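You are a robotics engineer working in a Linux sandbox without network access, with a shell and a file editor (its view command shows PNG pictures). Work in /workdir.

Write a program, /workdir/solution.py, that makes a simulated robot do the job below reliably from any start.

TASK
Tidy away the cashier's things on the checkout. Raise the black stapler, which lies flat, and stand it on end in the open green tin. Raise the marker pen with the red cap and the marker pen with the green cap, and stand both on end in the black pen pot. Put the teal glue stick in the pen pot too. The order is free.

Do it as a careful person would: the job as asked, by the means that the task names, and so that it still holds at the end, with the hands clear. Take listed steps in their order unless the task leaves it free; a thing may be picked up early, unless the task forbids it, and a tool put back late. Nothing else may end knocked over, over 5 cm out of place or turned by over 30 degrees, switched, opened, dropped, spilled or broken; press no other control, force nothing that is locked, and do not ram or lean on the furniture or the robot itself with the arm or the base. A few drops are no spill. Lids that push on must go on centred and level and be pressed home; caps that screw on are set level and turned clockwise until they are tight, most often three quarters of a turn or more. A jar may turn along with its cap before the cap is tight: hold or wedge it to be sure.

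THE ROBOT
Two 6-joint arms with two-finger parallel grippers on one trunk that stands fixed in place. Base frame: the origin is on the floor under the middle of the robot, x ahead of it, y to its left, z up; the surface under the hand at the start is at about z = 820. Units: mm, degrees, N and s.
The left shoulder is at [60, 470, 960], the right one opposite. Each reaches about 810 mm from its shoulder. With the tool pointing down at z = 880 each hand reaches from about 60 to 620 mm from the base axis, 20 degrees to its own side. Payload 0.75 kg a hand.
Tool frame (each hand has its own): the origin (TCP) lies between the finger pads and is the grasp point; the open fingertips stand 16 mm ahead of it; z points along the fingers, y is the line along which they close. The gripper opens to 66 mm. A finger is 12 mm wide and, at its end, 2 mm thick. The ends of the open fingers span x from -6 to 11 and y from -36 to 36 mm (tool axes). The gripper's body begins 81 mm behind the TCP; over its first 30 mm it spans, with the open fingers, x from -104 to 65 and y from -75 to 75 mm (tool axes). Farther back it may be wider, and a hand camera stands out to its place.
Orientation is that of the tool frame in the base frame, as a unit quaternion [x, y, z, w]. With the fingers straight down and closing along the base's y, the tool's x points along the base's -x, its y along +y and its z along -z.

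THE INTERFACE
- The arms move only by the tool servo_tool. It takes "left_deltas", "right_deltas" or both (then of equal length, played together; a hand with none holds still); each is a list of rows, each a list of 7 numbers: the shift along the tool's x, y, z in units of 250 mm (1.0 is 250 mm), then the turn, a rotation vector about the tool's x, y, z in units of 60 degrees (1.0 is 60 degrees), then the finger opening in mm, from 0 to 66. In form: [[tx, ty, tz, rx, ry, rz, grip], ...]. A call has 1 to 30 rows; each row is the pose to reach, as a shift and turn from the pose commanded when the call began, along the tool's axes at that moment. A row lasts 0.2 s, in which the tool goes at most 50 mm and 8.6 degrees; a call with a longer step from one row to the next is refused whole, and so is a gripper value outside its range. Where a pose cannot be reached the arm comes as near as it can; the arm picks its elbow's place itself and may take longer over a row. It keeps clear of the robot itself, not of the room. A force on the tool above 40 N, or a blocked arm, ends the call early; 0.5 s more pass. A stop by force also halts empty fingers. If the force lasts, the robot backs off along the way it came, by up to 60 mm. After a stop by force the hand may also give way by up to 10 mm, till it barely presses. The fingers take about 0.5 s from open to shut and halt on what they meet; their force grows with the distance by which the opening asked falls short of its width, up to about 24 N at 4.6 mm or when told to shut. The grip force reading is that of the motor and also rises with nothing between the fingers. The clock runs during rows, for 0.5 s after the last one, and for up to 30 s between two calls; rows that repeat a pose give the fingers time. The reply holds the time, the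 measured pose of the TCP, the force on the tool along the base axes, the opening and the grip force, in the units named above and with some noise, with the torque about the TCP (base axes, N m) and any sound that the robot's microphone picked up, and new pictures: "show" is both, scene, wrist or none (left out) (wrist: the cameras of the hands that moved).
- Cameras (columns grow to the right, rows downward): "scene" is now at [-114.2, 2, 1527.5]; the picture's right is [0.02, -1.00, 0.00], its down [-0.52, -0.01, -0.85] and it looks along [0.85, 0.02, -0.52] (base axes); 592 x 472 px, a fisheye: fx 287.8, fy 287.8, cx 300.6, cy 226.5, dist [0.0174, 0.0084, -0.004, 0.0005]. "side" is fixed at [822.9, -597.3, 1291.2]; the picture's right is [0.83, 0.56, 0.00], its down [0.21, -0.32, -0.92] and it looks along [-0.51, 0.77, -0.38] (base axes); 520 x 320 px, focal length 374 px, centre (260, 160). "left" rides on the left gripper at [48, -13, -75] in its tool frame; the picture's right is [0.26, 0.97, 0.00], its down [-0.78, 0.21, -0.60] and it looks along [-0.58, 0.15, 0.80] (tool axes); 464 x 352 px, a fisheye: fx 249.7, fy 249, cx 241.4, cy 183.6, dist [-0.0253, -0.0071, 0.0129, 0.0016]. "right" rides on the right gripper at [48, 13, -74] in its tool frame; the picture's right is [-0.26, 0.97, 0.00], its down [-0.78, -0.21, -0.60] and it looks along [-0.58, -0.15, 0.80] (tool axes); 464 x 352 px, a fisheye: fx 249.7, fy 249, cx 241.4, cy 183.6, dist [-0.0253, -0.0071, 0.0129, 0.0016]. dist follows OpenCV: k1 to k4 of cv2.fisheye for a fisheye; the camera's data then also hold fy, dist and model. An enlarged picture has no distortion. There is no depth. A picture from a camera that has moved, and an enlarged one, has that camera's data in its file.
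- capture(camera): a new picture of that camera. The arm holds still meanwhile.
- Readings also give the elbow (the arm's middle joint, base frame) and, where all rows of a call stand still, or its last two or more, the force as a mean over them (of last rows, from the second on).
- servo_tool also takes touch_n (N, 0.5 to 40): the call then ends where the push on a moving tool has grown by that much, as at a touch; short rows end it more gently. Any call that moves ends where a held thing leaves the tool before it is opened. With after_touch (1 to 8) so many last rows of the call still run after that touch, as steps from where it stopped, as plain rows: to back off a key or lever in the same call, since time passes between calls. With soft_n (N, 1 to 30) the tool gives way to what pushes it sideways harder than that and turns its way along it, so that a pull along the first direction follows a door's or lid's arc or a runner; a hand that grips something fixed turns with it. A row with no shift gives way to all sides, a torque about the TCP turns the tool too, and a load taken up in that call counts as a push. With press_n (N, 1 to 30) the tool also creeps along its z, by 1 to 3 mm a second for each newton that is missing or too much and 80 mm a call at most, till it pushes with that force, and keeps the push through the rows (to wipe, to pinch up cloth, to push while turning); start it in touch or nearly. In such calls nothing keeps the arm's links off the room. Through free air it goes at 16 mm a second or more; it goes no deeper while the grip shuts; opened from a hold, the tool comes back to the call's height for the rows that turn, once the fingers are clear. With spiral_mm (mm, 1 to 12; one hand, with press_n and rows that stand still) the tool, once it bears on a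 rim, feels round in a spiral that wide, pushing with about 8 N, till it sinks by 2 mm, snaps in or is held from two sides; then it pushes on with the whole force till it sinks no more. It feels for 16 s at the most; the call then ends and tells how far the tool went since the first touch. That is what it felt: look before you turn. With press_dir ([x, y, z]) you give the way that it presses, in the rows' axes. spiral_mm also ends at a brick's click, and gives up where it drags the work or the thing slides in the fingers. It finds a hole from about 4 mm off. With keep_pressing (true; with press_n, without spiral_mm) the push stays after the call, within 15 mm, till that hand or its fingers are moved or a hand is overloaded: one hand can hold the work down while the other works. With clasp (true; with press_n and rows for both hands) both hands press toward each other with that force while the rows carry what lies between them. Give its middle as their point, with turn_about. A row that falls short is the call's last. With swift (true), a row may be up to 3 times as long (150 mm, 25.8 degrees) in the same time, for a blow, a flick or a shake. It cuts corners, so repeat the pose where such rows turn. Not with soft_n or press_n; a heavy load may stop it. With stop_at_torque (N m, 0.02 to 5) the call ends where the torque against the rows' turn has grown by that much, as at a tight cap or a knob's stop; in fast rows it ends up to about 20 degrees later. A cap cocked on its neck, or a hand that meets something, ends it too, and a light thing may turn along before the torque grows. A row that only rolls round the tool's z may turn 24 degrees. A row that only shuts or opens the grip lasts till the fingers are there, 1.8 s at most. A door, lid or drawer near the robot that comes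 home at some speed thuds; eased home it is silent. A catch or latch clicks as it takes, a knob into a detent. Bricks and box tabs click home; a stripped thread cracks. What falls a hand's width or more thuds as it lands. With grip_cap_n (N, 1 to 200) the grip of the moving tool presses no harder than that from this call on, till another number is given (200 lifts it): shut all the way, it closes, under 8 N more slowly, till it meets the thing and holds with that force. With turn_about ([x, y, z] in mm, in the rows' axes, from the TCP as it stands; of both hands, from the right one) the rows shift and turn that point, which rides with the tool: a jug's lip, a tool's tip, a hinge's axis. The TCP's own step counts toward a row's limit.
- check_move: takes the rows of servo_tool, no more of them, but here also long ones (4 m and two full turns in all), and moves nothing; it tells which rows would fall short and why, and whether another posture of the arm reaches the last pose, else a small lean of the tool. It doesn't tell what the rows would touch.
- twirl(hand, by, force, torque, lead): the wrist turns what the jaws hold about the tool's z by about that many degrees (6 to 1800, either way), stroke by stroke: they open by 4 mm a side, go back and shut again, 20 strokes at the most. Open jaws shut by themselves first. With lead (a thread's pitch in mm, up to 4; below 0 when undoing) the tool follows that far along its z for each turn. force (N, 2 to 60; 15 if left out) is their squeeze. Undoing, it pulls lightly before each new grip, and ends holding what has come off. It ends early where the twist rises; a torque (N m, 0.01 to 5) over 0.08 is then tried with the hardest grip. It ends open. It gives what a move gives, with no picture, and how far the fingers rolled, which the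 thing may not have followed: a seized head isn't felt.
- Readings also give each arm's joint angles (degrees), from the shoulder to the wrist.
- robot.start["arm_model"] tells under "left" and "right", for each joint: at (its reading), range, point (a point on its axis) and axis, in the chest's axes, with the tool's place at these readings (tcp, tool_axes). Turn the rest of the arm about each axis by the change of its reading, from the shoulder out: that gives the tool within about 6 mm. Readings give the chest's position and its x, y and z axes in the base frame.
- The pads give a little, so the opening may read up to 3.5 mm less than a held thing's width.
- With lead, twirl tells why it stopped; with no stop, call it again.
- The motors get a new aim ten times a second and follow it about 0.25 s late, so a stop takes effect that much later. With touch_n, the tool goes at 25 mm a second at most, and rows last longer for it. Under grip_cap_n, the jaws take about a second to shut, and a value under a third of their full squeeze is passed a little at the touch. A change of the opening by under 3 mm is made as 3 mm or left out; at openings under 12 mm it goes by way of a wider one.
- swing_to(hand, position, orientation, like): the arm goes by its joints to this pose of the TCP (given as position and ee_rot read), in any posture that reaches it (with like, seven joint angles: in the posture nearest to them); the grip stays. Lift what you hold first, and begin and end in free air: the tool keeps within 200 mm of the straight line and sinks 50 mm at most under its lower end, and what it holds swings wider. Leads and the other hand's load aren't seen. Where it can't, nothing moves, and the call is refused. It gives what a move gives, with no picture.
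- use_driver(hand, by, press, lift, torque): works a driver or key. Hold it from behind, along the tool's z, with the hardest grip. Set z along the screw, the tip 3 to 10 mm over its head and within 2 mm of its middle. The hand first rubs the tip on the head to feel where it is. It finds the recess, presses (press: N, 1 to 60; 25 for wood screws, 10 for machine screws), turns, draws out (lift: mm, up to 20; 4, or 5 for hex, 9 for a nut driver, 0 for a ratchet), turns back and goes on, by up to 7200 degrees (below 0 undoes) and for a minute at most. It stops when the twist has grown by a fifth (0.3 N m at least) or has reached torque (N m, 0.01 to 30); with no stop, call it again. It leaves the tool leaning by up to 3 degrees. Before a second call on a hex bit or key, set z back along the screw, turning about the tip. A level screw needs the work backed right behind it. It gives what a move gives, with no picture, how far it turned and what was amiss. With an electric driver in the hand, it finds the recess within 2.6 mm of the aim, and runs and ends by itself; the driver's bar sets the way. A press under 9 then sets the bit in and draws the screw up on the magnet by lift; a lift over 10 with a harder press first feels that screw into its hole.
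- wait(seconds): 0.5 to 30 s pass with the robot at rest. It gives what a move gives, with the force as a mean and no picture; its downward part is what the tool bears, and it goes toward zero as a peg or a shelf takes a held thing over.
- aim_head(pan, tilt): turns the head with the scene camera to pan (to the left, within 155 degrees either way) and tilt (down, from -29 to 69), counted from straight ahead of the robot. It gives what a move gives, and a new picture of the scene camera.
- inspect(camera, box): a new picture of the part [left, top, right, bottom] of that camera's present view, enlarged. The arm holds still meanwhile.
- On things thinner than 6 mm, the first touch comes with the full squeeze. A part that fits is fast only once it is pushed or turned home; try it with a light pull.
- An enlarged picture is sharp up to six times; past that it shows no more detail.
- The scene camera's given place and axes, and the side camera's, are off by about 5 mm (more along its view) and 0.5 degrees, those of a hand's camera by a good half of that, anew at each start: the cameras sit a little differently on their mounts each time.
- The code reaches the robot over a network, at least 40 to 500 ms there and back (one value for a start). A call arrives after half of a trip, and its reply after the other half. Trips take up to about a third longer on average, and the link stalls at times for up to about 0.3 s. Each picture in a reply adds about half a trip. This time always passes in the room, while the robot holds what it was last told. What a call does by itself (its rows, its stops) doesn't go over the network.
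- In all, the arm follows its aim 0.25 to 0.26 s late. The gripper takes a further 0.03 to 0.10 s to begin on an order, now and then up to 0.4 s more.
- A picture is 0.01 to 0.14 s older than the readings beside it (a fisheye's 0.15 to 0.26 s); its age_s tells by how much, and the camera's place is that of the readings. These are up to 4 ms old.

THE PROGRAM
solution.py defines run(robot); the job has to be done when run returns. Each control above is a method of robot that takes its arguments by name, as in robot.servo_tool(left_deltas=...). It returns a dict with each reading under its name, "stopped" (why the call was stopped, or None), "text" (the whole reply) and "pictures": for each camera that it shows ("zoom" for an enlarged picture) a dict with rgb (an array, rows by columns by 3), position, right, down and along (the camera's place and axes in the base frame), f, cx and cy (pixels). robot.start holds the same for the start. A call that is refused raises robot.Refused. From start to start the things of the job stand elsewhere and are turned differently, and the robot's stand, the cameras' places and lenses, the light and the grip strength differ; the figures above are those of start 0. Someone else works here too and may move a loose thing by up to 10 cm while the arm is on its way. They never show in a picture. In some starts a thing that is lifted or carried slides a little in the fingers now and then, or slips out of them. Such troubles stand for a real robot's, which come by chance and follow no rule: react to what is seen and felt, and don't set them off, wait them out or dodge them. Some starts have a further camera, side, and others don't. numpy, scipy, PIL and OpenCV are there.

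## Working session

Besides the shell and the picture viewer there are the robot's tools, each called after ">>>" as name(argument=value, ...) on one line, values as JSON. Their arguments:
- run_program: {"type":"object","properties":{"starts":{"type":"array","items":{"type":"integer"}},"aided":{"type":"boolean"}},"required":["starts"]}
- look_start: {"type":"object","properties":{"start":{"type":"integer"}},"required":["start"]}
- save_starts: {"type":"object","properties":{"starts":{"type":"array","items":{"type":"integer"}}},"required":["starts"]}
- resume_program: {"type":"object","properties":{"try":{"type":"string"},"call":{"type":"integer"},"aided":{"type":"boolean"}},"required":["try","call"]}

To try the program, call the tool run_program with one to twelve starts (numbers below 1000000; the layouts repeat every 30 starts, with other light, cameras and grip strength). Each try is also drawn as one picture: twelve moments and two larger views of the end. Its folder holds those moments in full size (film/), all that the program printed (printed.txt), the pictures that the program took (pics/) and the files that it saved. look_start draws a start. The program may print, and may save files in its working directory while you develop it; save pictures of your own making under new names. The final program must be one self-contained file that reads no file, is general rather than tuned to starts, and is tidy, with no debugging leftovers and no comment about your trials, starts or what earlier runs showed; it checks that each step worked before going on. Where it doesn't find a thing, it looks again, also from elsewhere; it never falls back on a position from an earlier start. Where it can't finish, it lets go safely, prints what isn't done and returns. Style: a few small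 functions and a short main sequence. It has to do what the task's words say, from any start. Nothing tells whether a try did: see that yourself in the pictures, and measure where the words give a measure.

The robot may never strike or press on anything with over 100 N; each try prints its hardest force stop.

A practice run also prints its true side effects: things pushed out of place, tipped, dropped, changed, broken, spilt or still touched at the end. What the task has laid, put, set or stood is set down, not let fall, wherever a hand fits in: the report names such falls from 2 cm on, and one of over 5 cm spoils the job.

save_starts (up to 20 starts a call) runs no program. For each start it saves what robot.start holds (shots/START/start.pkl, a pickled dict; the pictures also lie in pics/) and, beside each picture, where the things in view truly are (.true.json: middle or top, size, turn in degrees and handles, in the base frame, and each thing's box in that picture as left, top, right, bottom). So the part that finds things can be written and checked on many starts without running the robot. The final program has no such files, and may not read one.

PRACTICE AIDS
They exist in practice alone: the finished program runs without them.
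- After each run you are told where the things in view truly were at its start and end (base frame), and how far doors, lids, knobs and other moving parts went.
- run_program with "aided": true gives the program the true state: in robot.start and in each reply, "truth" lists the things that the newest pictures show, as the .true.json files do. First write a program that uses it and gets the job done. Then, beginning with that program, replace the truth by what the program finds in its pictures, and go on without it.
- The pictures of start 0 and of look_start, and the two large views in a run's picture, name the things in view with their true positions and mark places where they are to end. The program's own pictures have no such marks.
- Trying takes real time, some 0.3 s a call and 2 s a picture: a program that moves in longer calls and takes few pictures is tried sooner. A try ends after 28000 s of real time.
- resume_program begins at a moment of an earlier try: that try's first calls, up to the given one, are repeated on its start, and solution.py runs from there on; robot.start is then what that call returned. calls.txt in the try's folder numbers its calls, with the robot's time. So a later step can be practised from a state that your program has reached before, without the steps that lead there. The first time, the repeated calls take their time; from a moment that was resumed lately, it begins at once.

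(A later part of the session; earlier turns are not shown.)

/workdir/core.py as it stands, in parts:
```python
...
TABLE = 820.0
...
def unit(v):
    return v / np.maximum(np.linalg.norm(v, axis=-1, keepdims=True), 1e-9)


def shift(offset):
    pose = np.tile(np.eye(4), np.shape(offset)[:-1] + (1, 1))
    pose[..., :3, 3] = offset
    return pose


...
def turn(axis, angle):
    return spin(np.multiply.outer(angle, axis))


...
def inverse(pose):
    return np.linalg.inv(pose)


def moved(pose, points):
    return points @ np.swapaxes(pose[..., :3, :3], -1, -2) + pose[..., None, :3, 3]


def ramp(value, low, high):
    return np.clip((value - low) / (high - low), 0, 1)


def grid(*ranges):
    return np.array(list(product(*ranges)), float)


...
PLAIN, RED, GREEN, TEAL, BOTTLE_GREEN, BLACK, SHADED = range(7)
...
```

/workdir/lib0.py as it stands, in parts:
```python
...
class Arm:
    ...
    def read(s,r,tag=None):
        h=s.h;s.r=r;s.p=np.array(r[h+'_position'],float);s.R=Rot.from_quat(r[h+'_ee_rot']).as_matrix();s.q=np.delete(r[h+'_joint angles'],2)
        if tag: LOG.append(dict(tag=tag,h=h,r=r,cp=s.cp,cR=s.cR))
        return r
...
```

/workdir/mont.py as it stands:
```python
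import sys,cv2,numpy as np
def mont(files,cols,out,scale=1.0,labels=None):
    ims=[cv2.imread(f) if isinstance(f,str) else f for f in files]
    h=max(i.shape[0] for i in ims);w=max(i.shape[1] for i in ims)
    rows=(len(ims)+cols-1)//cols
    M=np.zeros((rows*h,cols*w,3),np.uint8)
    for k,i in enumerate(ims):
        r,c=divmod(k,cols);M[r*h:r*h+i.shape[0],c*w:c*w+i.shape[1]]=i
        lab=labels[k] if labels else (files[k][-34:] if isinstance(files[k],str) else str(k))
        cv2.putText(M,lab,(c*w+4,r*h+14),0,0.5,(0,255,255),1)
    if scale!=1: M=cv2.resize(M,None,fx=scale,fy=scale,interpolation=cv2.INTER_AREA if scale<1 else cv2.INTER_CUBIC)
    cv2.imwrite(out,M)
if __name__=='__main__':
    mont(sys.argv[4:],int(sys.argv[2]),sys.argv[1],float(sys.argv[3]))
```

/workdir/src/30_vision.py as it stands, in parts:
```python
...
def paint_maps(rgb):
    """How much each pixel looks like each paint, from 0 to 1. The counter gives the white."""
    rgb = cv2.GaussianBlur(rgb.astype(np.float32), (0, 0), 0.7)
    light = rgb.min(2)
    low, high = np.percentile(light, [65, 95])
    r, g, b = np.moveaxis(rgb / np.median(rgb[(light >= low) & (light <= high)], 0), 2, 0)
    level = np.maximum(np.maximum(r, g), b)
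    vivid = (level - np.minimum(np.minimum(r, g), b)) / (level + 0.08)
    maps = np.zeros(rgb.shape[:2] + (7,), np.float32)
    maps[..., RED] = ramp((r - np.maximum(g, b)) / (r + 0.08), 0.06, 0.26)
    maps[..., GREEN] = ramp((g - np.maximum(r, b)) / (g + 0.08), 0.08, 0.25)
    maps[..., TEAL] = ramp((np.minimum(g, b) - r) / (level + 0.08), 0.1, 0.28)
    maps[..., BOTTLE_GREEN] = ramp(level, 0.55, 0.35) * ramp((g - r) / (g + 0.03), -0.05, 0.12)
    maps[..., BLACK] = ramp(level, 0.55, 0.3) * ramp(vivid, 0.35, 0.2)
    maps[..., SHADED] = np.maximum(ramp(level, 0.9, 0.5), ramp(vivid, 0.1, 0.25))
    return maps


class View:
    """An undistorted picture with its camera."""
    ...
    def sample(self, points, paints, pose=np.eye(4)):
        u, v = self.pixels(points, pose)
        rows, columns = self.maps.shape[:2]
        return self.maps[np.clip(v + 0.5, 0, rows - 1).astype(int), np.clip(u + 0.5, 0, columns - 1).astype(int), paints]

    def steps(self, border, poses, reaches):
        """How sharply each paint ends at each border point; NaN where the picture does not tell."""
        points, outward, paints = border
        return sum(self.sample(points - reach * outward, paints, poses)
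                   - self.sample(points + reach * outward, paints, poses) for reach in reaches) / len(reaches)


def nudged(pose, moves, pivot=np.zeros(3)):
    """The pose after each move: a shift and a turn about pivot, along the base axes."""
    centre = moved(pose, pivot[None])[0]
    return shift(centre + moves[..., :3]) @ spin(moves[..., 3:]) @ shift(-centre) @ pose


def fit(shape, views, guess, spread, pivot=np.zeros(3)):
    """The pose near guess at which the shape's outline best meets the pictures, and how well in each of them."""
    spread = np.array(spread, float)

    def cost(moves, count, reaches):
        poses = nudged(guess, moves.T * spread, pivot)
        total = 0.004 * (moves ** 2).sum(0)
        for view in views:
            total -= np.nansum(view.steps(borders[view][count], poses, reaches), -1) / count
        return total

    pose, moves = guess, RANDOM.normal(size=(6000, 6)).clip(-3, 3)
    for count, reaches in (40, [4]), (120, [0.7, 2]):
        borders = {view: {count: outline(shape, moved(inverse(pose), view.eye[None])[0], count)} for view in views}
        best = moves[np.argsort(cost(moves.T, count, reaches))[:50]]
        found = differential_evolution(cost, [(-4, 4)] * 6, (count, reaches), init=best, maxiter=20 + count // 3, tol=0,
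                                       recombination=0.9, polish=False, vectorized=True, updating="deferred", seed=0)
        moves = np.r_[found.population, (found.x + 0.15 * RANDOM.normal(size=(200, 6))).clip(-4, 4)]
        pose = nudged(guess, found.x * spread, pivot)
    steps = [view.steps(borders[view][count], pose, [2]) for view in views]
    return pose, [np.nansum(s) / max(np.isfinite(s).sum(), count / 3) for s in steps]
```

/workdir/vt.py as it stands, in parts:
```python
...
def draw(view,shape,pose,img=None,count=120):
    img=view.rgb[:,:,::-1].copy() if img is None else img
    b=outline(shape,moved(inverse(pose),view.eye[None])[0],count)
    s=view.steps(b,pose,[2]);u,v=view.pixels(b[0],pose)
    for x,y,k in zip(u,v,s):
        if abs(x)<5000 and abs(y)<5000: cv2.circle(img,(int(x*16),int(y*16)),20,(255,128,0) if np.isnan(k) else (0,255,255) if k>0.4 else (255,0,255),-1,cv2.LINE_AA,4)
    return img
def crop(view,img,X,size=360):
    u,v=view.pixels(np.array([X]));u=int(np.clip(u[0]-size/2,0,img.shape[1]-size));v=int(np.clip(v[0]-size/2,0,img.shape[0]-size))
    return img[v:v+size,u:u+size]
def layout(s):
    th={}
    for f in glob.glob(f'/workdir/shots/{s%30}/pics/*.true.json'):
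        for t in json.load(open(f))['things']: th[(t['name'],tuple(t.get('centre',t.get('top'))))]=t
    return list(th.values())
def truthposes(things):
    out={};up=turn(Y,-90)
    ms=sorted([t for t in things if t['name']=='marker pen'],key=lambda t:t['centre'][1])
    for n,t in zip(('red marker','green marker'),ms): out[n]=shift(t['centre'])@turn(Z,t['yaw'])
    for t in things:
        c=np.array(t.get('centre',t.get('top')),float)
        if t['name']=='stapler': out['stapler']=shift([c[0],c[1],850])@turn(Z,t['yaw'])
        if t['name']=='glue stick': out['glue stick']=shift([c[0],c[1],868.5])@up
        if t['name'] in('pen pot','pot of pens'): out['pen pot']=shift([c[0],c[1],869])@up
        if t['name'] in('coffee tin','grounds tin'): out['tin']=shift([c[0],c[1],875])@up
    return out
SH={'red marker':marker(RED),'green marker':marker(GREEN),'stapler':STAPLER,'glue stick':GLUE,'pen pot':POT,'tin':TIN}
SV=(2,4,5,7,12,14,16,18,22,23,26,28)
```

View /workdir/view/b.png

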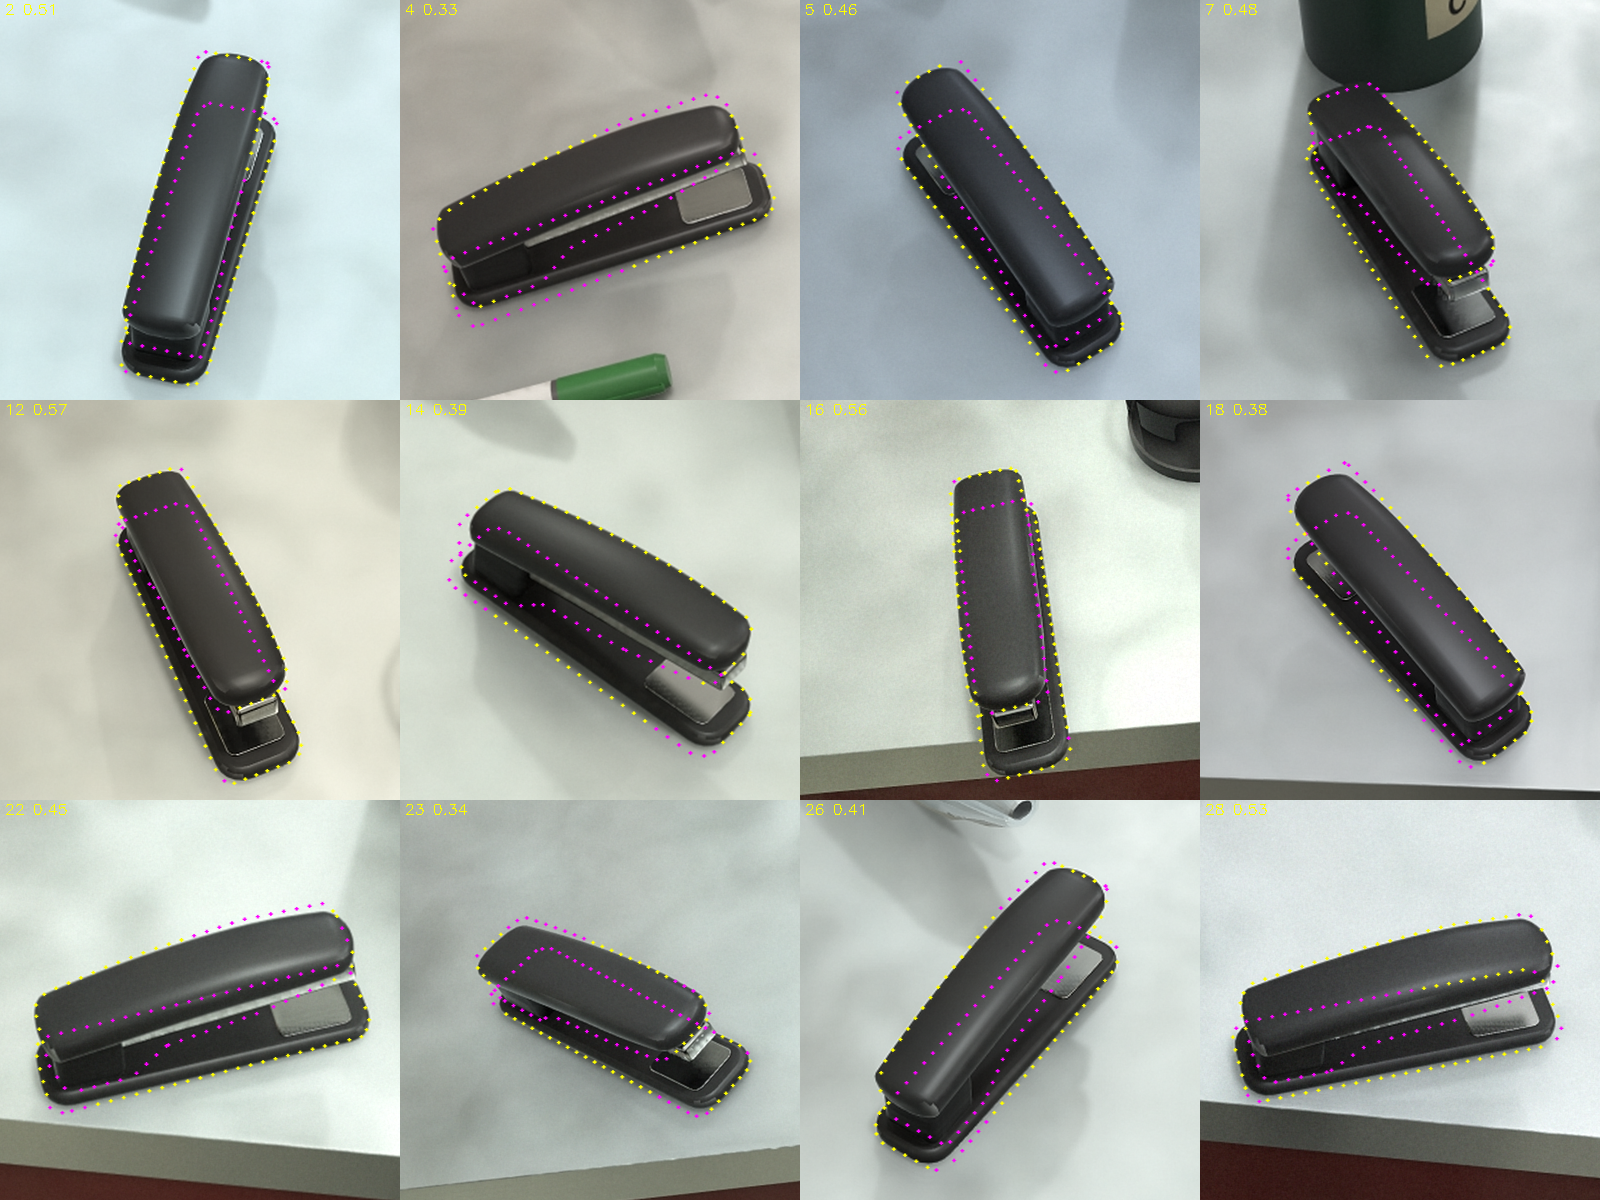

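View /workdir/view/a.png

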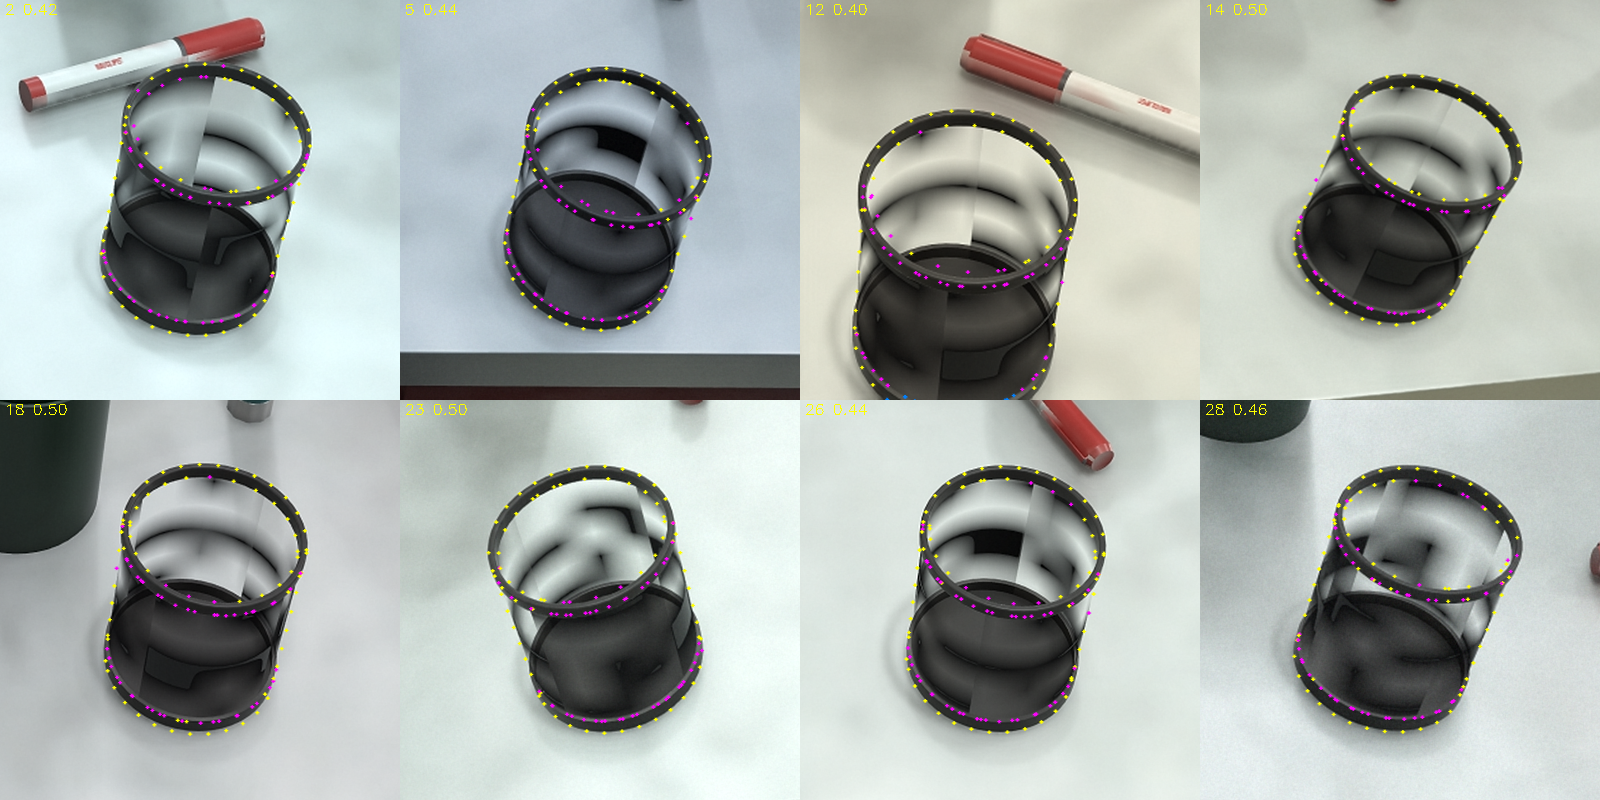

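```bash
cd /workdir && cat > src/20_shapes.py <<'E'
# ---------------------------------------------------------------- shapes
# A shape is a list of skins. A skin runs along x through rings of points, and each band between two rings has a paint.

UNSEEN, RED, GREEN, TEAL, BOTTLE_GREEN, BLACK, PALE = range(7)
Skin = namedtuple("Skin", "quads paints")


def skin(rings, paints):
    rings = np.array(rings, float)
    beside = np.roll(rings, -1, 1)
    return Skin(np.stack([rings[:-1], beside[:-1], beside[1:], rings[1:]], 2), np.array(paints))


def lathe(*profile):
    """A round skin from rows of (x, radius, paint of the band that ends there)."""
    angles = np.radians(np.arange(0, 360, 15))
    return skin([np.c_[np.full(24, x), r * np.cos(angles), r * np.sin(angles)] for x, r, _ in profile],
                [paint for _, _, paint in profile[1:]])


def bar(*profile, bevel=0.0):
    """A closed black skin of oblong section from rows of (x, half width, bottom, top)."""
    rings = [[(x, w, low + bevel), (x, w, top - bevel), (x, w - bevel, top), (x, bevel - w, top),
              (x, -w, top - bevel), (x, -w, low + bevel), (x, bevel - w, low), (x, w - bevel, low)]
             for x, w, low, top in profile]
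    rings = [[np.mean(rings[0], 0)] * 8] + rings + [[np.mean(rings[-1], 0)] * 8]
    return skin(rings, [BLACK] * (len(rings) - 1))


def marker(paint):
    return [lathe((-67.5, 0, 0), (-67.5, 8.5, paint), (-59.5, 8.5, paint), (21, 9, PALE), (64, 9.2, paint),
                  (67.5, 7, paint), (67.5, 0, paint))]


GLUE = [lathe((-48.5, 0, 0), (-48.5, 12, PALE), (10, 12.3, PALE), (45.5, 12.3, TEAL), (48.5, 10, TEAL), (48.5, 0, TEAL))]
STAPLER = [bar((-75, 13, -29, -22), (-69, 19, -29, -21.5), (69, 19, -29, -21.5), (75, 13, -29, -22), bevel=2),
           bar((-68, 13, 14, 24), (-62, 16, 13, 27), (-25, 16, 9, 29), (20, 16, 3, 23), (66, 16, -2, 12),
               (72, 13, -2, 8), bevel=4),
           bar((37, 14, -24, 2), (68, 14, -24, 2), bevel=1)]
TIN = [lathe((-55, 0, 0), (-55, 45, BOTTLE_GREEN), (55, 45, BOTTLE_GREEN), (55, 0, BOTTLE_GREEN))]
POT = [lathe((-48, 0, 0), (-48, 39.5, BLACK), (-41, 39.5, BLACK), (-41, 0, BLACK)),
       lathe((44, 39, 0), (46.5, 40, BLACK), (49, 39, BLACK), (49, 37.5, BLACK), (44, 37.5, BLACK))]


def corners(skin_):
    return skin_.quads.reshape(-1, 3)


def borders(skin_, eye):
    """The edges at which a paint ends as seen from eye: their ends, outward normals and paints."""
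    quads, paints = skin_
    normal = np.cross(quads[:, :, 2] - quads[:, :, 0], quads[:, :, 3] - quads[:, :, 1])
    seen = (((eye - quads.mean(2)) * normal).sum(-1) > 0) * paints[:, None]
    edges = []
    for side, (step, axis) in enumerate([(1, 0), (-1, 1), (-1, 0), (1, 1)]):
        beside = np.roll(seen, step, axis)
        border = (seen > 0) & (seen != beside) & ((seen != PALE) | (beside == UNSEEN))
        edges.append((quads[border][:, side], quads[border][:, (side + 1) % 4], seen[border]))
    start, end, paint = map(np.concatenate, zip(*edges))
    return start, end, np.cross(end - start, unit(eye - start)), paint


def outline(shape, eye, count):
    """Evenly spaced points on the borders that no other skin covers, with their outward normals and paints."""
    edges = [borders(skin_, eye) for skin_ in shape]
    start, end, outward, paint = map(np.concatenate, zip(*edges))
    length = np.r_[0, np.cumsum(np.linalg.norm(outward, axis=1) + 1e-9)]
    place = np.interp(np.linspace(0, length[-1], 600, endpoint=False), length, np.arange(len(length)))
    i = place.astype(int)
    points, normals = start[i] + (end - start)[i] * (place - i)[:, None], unit(outward[i])
    covered = [((points + 2 * normals - eye) @ unit(planes).T <= 0).all(1) for _, _, planes, _ in edges]
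    free = np.flatnonzero(~np.any(covered, 0))
    keep = free[np.linspace(0, len(free) - 1, count).astype(int)]
    return points[keep], normals[keep], paint[i][keep]


E
python3 - <<'E'
s=open('/workdir/src/30_vision.py').read()
s=s.replace("    maps[..., SHADED] = np.maximum(ramp(level, 0.9, 0.5), ramp(vivid, 0.1, 0.25))\n","    maps[..., PALE] = 4 * np.log(level + 0.1)\n")
old=s[s.index("        points, outward, paints = border\n"):s.index("def nudged")]
s=s.replace(old,'''        points, outward, paints = border
        steps = np.array([self.sample(points - reach * outward, paints, poses)
                          - self.sample(points + reach * outward, paints, poses) for reach in reaches])
        return np.where(paints == PALE, np.minimum(abs(steps), 0.6), steps).mean(0)


''')
s=s.replace("borders[view][count]","lines[view]").replace("borders = {view: {count: outline(shape, moved(inverse(pose), view.eye[None])[0], count)} for view in views}","lines = {view: outline(shape, moved(inverse(pose), view.eye[None])[0], count) for view in views}")
open('/workdir/src/30_vision.py','w').write(s)
E
cat src/*.py > core.py
cat > t2.py <<'E'
from vt import *
data=[]
for s in SV:
    L=pickle.load(open(f'runs/012_start{s}/log.pkl','rb'));T=truthposes(layout(s)+L[2]['r']['truth'])
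    v=View([e for e in L if e['tag']=='z stapler'][0]['r']['pictures']['zoom']);data.append([v,T['stapler']])
P=np.array([75,13,69,19,-29,-21.5,2, -68,13,14,24,-62,16,13,27,9,29,3,23,66,-2,12,72,13,8,4, 37,68,14.])
def mk(P):
    a=P[:7];b=P[7:26];c=P[26:]
    return [bar((-a[0],a[1],a[4],a[5]),(-a[2],a[3],a[4],a[5]),(a[2],a[3],a[4],a[5]),(a[0],a[1],a[4],a[5]),bevel=a[6]),
     bar((b[0],b[1],b[2],b[3]),(b[4],b[5],b[6],b[7]),(-25,b[5],b[8],b[9]),(20,b[5],b[10],b[11]),(b[12],b[5],b[13],b[14]),(b[15],b[16],b[13],b[17]),bevel=b[18]),
     bar((c[0],c[2],-24,2),(c[1],c[2],-24,2),bevel=1)]
def sc(P):
    sh=mk(P);return np.mean([np.nanmean(v.steps(outline(sh,moved(inverse(p),v.eye[None])[0],200),p,[.7,1.4,2.5])) for v,p in data])-.0003*((P-P0)**2).sum()
P0=P.copy()
for it in range(5):
    sh=mk(P)
    for d in data: d[1],_=fit(sh,[d[0]],d[1],[6,6,1,.3,.3,3] if it==0 else [2,2,1,.2,.2,1])
    b=sc(P)
    for i in range(len(P)):
        for d in (1,-1,.5,-.5):
            Q=P.copy();Q[i]+=d;c=sc(Q)
            if c>b+2e-4: P,b=Q,c;break
    print(it,'%.3f'%b,P.tolist())
E
python3 t2.py
```

```text
0 0.791 [74.5, 12.0, 68.0, 19.0, -30.0, -22.5, 2.0, -68.0, 12.0, 14.0, 23.5, -61.0, 16.0, 13.0, 27.0, 8.0, 30.0, 3.0, 24.0, 66.0, -2.0, 12.0, 72.0, 13.0, 8.0, 4.0, 37.0, 68.0, 14.0]
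1 0.814 [74.5, 11.5, 68.0, 19.0, -30.0, -22.5, 2.0, -68.0, 11.0, 14.0, 23.5, -61.0, 16.0, 13.5, 27.0, 9.0, 30.0, 3.5, 24.0, 66.0, -2.0, 12.0, 72.0, 13.0, 8.0, 4.0, 37.0, 68.0, 14.0]
2 0.820 [74.5, 11.5, 68.0, 19.0, -30.0, -22.5, 2.0, -68.0, 11.0, 14.0, 23.5, -61.0, 16.0, 13.5, 27.0, 9.0, 30.0, 3.5, 24.0, 66.0, -2.0, 12.0, 72.0, 13.0, 8.0, 4.0, 37.0, 68.0, 14.0]
3 0.826 [74.5, 11.5, 68.0, 19.0, -30.0, -22.5, 2.0, -68.0, 11.0, 14.0, 23.5, -61.0, 16.0, 13.5, 27.0, 8.5, 30.0, 3.5, 24.0, 66.0, -2.0, 12.0, 72.0, 13.0, 8.0, 4.0, 37.0, 68.0, 14.0]
4 0.828 [74.5, 11.5, 68.0, 19.0, -30.0, -22.5, 2.0, -68.0, 11.0, 14.0, 23.5, -61.0, 16.0, 13.0, 27.0, 8.5, 30.0, 3.5, 24.0, 66.0, -2.0, 12.0, 72.0, 13.0, 8.0, 4.0, 37.0, 68.0, 14.0]
```

```bash
cd /workdir && python3 - <<'E'
s=open('src/20_shapes.py').read()
a=s.index("STAPLER = [");b=s.index("TIN = ")
s=s[:a]+'''STAPLER = [bar((-75, 12, -30, -22), (-68, 19, -30, -22), (68, 19, -30, -22), (75, 12, -30, -22), bevel=2),
           bar((-68, 11, 14, 23.5), (-61, 16, 13, 27), (-25, 16, 8.5, 30), (20, 16, 3.5, 24), (66, 16, -2, 12),
               (72, 13, -2, 8), bevel=4),
           bar((37, 14, -24, 2), (68, 14, -24, 2), bevel=1)]
'''+s[b:]
open('src/20_shapes.py','w').write(s)
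E
cat src/*.py > core.py
cat > t3.py <<'E'
from vt import *
def mosaic(pics):
    f=pics[0]['f'];
    lo=np.min([[-p['cx']*f/p['f'],-p['cy']*f/p['f']] for p in pics],0);hi=np.max([(np.array(p['rgb'].shape[1::-1])-[p['cx'],p['cy']])*f/p['f'] for p in pics],0)
    rgb=np.zeros((int(hi[1]-lo[1]),int(hi[0]-lo[0]),3),np.uint8)
    for p in pics:
        k=f/p['f'];cv2.warpAffine(p['rgb'],np.array([[k,0,-lo[0]-k*p['cx']],[0,k,-lo[1]-k*p['cy']]]),rgb.shape[1::-1],rgb,borderMode=cv2.BORDER_TRANSPARENT)
    return dict(pics[0],rgb=rgb,cx=-lo[0],cy=-lo[1])
UPR=turn(Y,-90)
REST={'red marker':shift(9*Z),'green marker':shift(9*Z),'stapler':shift(30*Z),'glue stick':shift(48.5*Z)@UPR,'pen pot':shift(49*Z)@UPR,'tin':shift(55*Z)@UPR}
def likely(shape,rest,view,n=4):
    spots=grid(range(200,800,7),range(-760,761,7),[TABLE])
    facing=shift(spots)@turn(Z,np.degrees(np.arctan2(*(spots-view.eye).T[1::-1])))
    best=np.full(len(spots),-1.);poses=facing.copy()
    for yaw in ([0] if abs(rest[2,0])>.7 else range(0,360,12)):
        local=turn(Z,yaw)@rest
        line=outline(shape,moved(inverse(facing[len(spots)//2+108]@local),view.eye[None])[0],60 if shape[0].paints.max()==PALE else 32)
        line=[a[line[2]!=PALE] for a in line]
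        sc=np.nan_to_num(view.steps(line,facing@local,[4.5])).mean(1)
        k=sc>best;best[k]=sc[k];poses[k]=facing[k]@local
    out=[]
    for _ in range(n):
        i=best.argmax();out.append((best[i],poses[i]));best[np.linalg.norm(spots-spots[i],axis=1)<30]=-1
    return out
if __name__=='__main__':
  for s in SV:
    L=pickle.load(open(f'runs/012_start{s}/log.pkl','rb'));T=truthposes(layout(s)+L[2]['r']['truth'])
    tiles=[e['r']['pictures']['zoom'] for e in L if e['tag']=='tile']
    for mode,v in (('mos',View(mosaic(tiles))),('wide',View([e['r']['pictures']['zoom'] for e in L if e['tag']=='wide'][0]))):
      t=time.time();row=[]
      for n in SH:
        c=likely(SH[n],REST[n],v)
        ok=[n in T and np.linalg.norm((p-T[n])[:3,3])<30 and p[:3,0]@T[n][:3,0]>.9 for _,p in c]
        row.append(n[:3]+' '+' '.join(('*' if o else '')+'%2d'%(100*a) for (a,_),o in list(zip(c,ok))[:3]))
      print('%2d %4s'%(s,mode),' | '.join(row),'%.0fs'%(time.time()-t))
    if s==16: cv2.imwrite('view/a.png',np.vstack([mosaic(tiles)['rgb'][100:420,:,::-1]]+[cv2.cvtColor((np.nan_to_num(View(mosaic(tiles)).maps[100:420,:,k])*255).astype(np.uint8),8) for k in (TEAL,BOTTLE_GREEN,BLACK)]))
E
python3 t3.py
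```

```text
 2  mos red *64 61 51 | gre 67 63 56 | sta *52 44 40 | glu *95 *32 31 | pen *43 23 23 | tin *71 30 28 4s
 2 wide red *58 55 52 | gre 50 48 44 | sta 45 36 35 | glu *90 30 *29 | pen *31 24 17 | tin *67 28 27 3s
 4  mos red *88 57 57 | gre 67 55 54 | sta *60 41 *36 | glu *95 17 14 | pen *26 25 23 | tin *64 44 28 3s
 4 wide red *63 60 53 | gre 50 46 45 | sta *49 39 35 | glu *73 15 *13 | pen *25 24 19 | tin *42 40 20 2s
 5  mos red *70 60 57 | gre 62 60 54 | sta *65 41 40 | glu *92 48 39 | pen *42 23 22 | tin *73 39 37 3s
 5 wide red 62 *61 61 | gre 56 53 49 | sta 46 37 36 | glu *82 48 43 | pen 26 *23 18 | tin *49 36 27 2s
 7  mos red *68 57 51 | gre 69 58 56 | sta 46 43 41 | glu *97 27 *22 | pen *33 22 22 | tin *72 32 30 2s
 7 wide red 59 59 *55 | gre 58 53 49 | sta 52 41 41 | glu *87 26 *22 | pen *25 22 17 | tin *64 28 27 2s
12  mos red 71 *70 56 | gre 71 66 58 | sta *42 37 36 | glu *100 23 *23 | pen *36 25 21 | tin 67 46 34 2s
12 wide red *66 65 54 | gre 60 58 50 | sta *40 33 33 | glu *99 *25 22 | pen *30 23 21 | tin 70 40 30 2s
14  mos red *64 54 53 | gre 47 46 44 | sta *50 34 33 | glu *98 *27 21 | pen *33 24 17 | tin *68 31 23 3s
14 wide red *61 55 55 | gre 44 43 42 | sta *39 35 34 | glu *91 *27 26 | pen 20 20 *19 | tin *51 25 18 2s
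16  mos red *70 62 55 | gre 73 59 55 | sta 51 40 36 | glu *94 34 31 | pen *29 24 22 | tin *73 35 29 3s
16 wide red *68 55 55 | gre 62 48 47 | sta 45 40 33 | glu *88 35 *24 | pen 26 *23 19 | tin *62 37 24 2s
18  mos red *75 58 56 | gre 78 54 52 | sta 42 41 37 | glu *96 *27 23 | pen *36 26 18 | tin *68 37 34 2s
18 wide red *61 57 55 | gre 60 50 49 | sta 40 36 33 | glu *88 23 *22 | pen 23 *23 19 | tin *58 33 25 2s
22  mos red *69 58 53 | gre 61 58 56 | sta 54 *39 37 | glu *93 43 30 | pen *28 26 21 | tin *59 30 24 3s
22 wide red 56 54 52 | gre 52 47 47 | sta 41 37 35 | glu *78 42 33 | pen 23 *22 15 | tin *45 29 22 2s
23  mos red 61 59 *54 | gre 62 59 58 | sta *61 42 37 | glu *95 30 25 | pen *34 23 21 | tin *66 46 25 2s
23 wide red 61 58 *55 | gre 54 50 50 | sta *52 40 37 | glu *85 24 21 | pen *26 20 20 | tin *48 41 19 2s
26  mos red *69 59 57 | gre 58 49 49 | sta *71 44 39 | glu *86 *29 27 | pen *43 25 23 | tin *94 45 36 2s
26 wide red *61 60 58 | gre 54 46 45 | sta *55 36 35 | glu *84 *26 25 | pen *32 27 20 | tin *76 38 25 2s
28  mos red 61 *61 51 | gre 55 51 47 | sta *52 46 43 | glu *99 31 *26 | pen *35 29 22 | tin *75 36 27 2s
28 wide red 59 *59 53 | gre 48 41 41 | sta 40 38 *38 | glu *96 38 *20 | pen *24 23 19 | tin *54 32 *23 2s
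```

View /workdir/view/a.png

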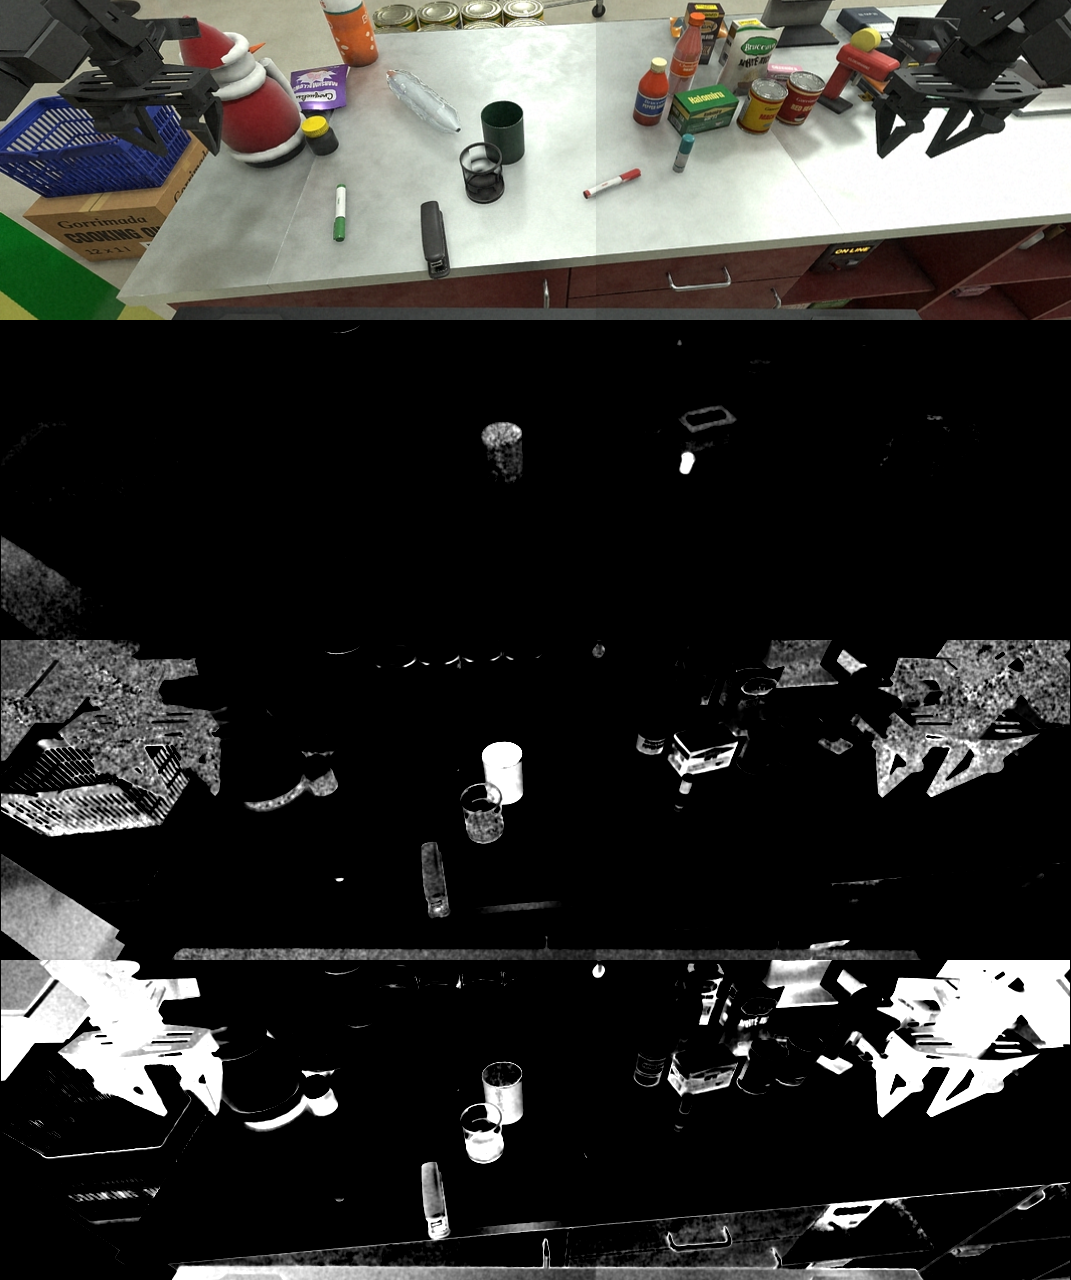

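```bash
cd /workdir && python3 - <<'E'
s=open('src/20_shapes.py').read()
s=s.replace("UNSEEN, RED, GREEN, TEAL, BOTTLE_GREEN, BLACK, PALE = range(7)","UNSEEN, RED, GREEN, TEAL, BOTTLE_GREEN, BLACK, PALE, BARE = range(8)")
open('src/20_shapes.py','w').write(s)
s=open('src/30_vision.py').read()
s=s.replace("(7,), np","(8,), np").replace("    return maps\n","    maps[..., BARE] = ramp(level, 0.35, 0.5) * ramp(vivid, 0.22, 0.12)\n    return maps\n")
s=s.replace("    steps = [view.steps(lines[view], pose, [2]) for view in views]\n    return pose, [np.nansum(s) / max(np.isfinite(s).sum(), count / 3) for s in steps]",
"    steps = [view.steps(lines[view], pose, [2])[lines[view][2] != PALE] for view in views]\n    return pose, [np.nansum(s) / max(np.isfinite(s).sum(), len(s) / 3) for s in steps]")
open('src/30_vision.py','w').write(s)
s=open('t3.py').read()
s=s.replace("""        line=[a[line[2]!=PALE] for a in line]
        sc=np.nan_to_num(view.steps(line,facing@local,[4.5])).mean(1)
""","""        sc=np.nan_to_num(view.sample(line[0]+6*line[1],BARE,facing@local)).mean(1)*.4
        line=[a[line[2]!=PALE] for a in line]
        sc+=np.nan_to_num(view.steps(line,facing@local,[4])).mean(1)
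""")
s=s[:s.index("if __name__")]+'''
if __name__=='__main__':
  for s in SV:
    L=pickle.load(open(f'runs/012_start{s}/log.pkl','rb'));T=truthposes(layout(s)+L[2]['r']['truth'])
    T['green marker']=T['green marker']@turn(Z,180)
    v=View(mosaic([e['r']['pictures']['zoom'] for e in L if e['tag']=='tile']));t=time.time();row=[]
    for n in SH:
        c=likely(SH[n],REST[n],v,4);f=[]
        for k,(a,p) in enumerate(c):
            up=abs(p[2,0])>.7
            f.append(max([(lambda r:(r[1][0],r[0],k))(fit(SH[n],[v],p@turn(Z,y),[4,4,.1,.1,.1,.1 if up else 6])) for y in ([0] if up or n!='stapler' else [0,180])],key=lambda r:r[0]))
        f.sort(key=lambda r:-r[0])
        ok=lambda p:n in T and np.linalg.norm((p-T[n])[:3,3])<30 and p[:3,0]@T[n][:3,0]>.9
        f=[f[0]]+[g for g in f[1:] if np.linalg.norm((g[1]-f[0][1])[:3,3])>20][:1]
        row.append(n[:3]+' '+' '.join(('*' if ok(p) else '')+'%2d(%d)'%(100*a,k) for a,p,k in f)+' c%.2f'%(c[0][0]-c[1][0]))
    print('%2d'%s,' | '.join(row),'%.0fs'%(time.time()-t))
'''
open('t3.py','w').write(s)
E
cat src/*.py > core.py; python3 t3.py
```

```text
 2 red *68(0) 33(1) c0.02 | gre 60(0) 55(1) c0.08 | sta *58(0) 33(1) c0.09 | glu *81(0) 15(2) c0.60 | pen *48(0)  5(1) c0.32 | tin *56(0) 23(1) c0.43 7s
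 4 red *64(0) 38(2) c0.37 | gre 58(0) 46(1) c0.07 | sta *47(0) *33(1) c0.30 | glu *61(0) 22(1) c0.79 | pen *31(0) 16(2) c0.09 | tin *40(0) 36(1) c0.05 6s
 5 red *62(0) 54(1) c0.10 | gre 63(0) 43(3) c0.02 | sta *47(0) 25(1) c0.35 | glu *79(0) 25(2) c0.59 | pen *63(0) 11(1) c0.27 | tin *44(0) 26(1) c0.36 6s
 7 red *55(0) 36(1) c0.15 | gre 53(0) 44(3) c0.22 | sta *48(0) 20(1) c0.11 | glu *73(0) 33(2) c0.74 | pen *40(0)  6(2) c0.18 | tin *51(0) 22(2) c0.41 6s
12 red *80(1) 62(0) c0.03 | gre 64(0) 51(1) c0.04 | sta *57(0) 28(1) c0.08 | glu *87(0) 33(2) c0.81 | pen *49(0) 13(1) c0.21 | tin 51(0) 28(1) c0.28 7s
14 red *50(0) 43(1) c0.17 | gre 32(2) 29(3) c0.01 | sta *41(0) 25(3) c0.22 | glu *76(0) *25(1) c0.66 | pen *37(0)  7(3) c0.16 | tin *44(0) 29(2) c0.39 7s
16 red *62(0) 49(1) c0.06 | gre 64(0) 40(1) c0.25 | sta *61(0) 35(3) c0.13 | glu *73(0) 28(2) c0.66 | pen *37(0)  6(1) c0.09 | tin *47(0) 26(1) c0.41 6s
18 red *62(0) 35(1) c0.20 | gre 61(0) 41(2) c0.28 | sta *48(0) 25(1) c0.09 | glu *72(0) *35(1) c0.71 | pen *56(0)  6(2) c0.19 | tin *39(0) 23(1) c0.41 6s
22 red *52(0) 43(1) c0.14 | gre 51(1) 38(0) c0.03 | sta 31(0) 20(1) c0.04 | glu *73(0) 30(1) c0.63 | pen *22(0)  7(2) c0.08 | tin *42(0) 15(1) c0.37 6s
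23 red *51(0) 39(2) c0.00 | gre 67(0) 50(3) c0.10 | sta *49(0) 27(3) c0.27 | glu *74(0) 17(1) c0.73 | pen *46(0) 15(3) c0.26 | tin *42(0) 34(1) c0.14 6s
26 red *67(0) 46(1) c0.16 | gre 58(0) 43(1) c0.21 | sta *57(0) *30(1) c0.33 | glu *83(0) 34(2) c0.58 | pen *51(0)  7(2) c0.27 | tin *62(0) 33(1) c0.56 6s
28 red *57(1) 54(0) c0.05 | gre 46(2) 45(1) c0.00 | sta *54(0) 29(3) c0.18 | glu *81(0) 29(2) c0.74 | pen *44(0) 12(1) c0.18 | tin *49(0) 24(1) c0.44 6s
```

```bash
cd /workdir && python3 - <<'E'
s=open('vt.py').read()
s=s.replace("""    for n,t in zip(('red marker','green marker'),ms): out""","""    for n,t in zip(('red marker','green marker'),(ms[0],ms[-1])): out""")
open('vt.py','w').write(s)
E
cat > t4.py <<'E'
from t3 import *
ims=[];lab=[]
for s in (5,12,14,22,28,2):
    L=pickle.load(open(f'runs/012_start{s}/log.pkl','rb'));T=truthposes(layout(s)+L[2]['r']['truth'])
    v=View(mosaic([e['r']['pictures']['zoom'] for e in L if e['tag']=='tile']))
    for n in ('red marker','green marker','stapler'):
        for a,p in likely(SH[n],REST[n],v,3):
            p,su=fit(SH[n],[v],p,[4,4,.1,.1,.1,6])
            big=View(dict(rgb=cv2.resize(v.rgb,None,fx=2,fy=2,interpolation=cv2.INTER_CUBIC),position=v.eye,right=v.axes[0],down=v.axes[1],along=v.axes[2],f=2*v.lens[0,0],cx=2*v.lens[0,2]+.5,cy=2*v.lens[1,2]+.5))
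            ims.append(crop(big,draw(big,SH[n],p,count=50),p[:3,3],180));lab.append('%d %.2f %.2f'%(s,a,su[0]))
mont(ims,9,'view/a.png',1,lab)
E
python3 t4.py
```

```text
(no output)
```

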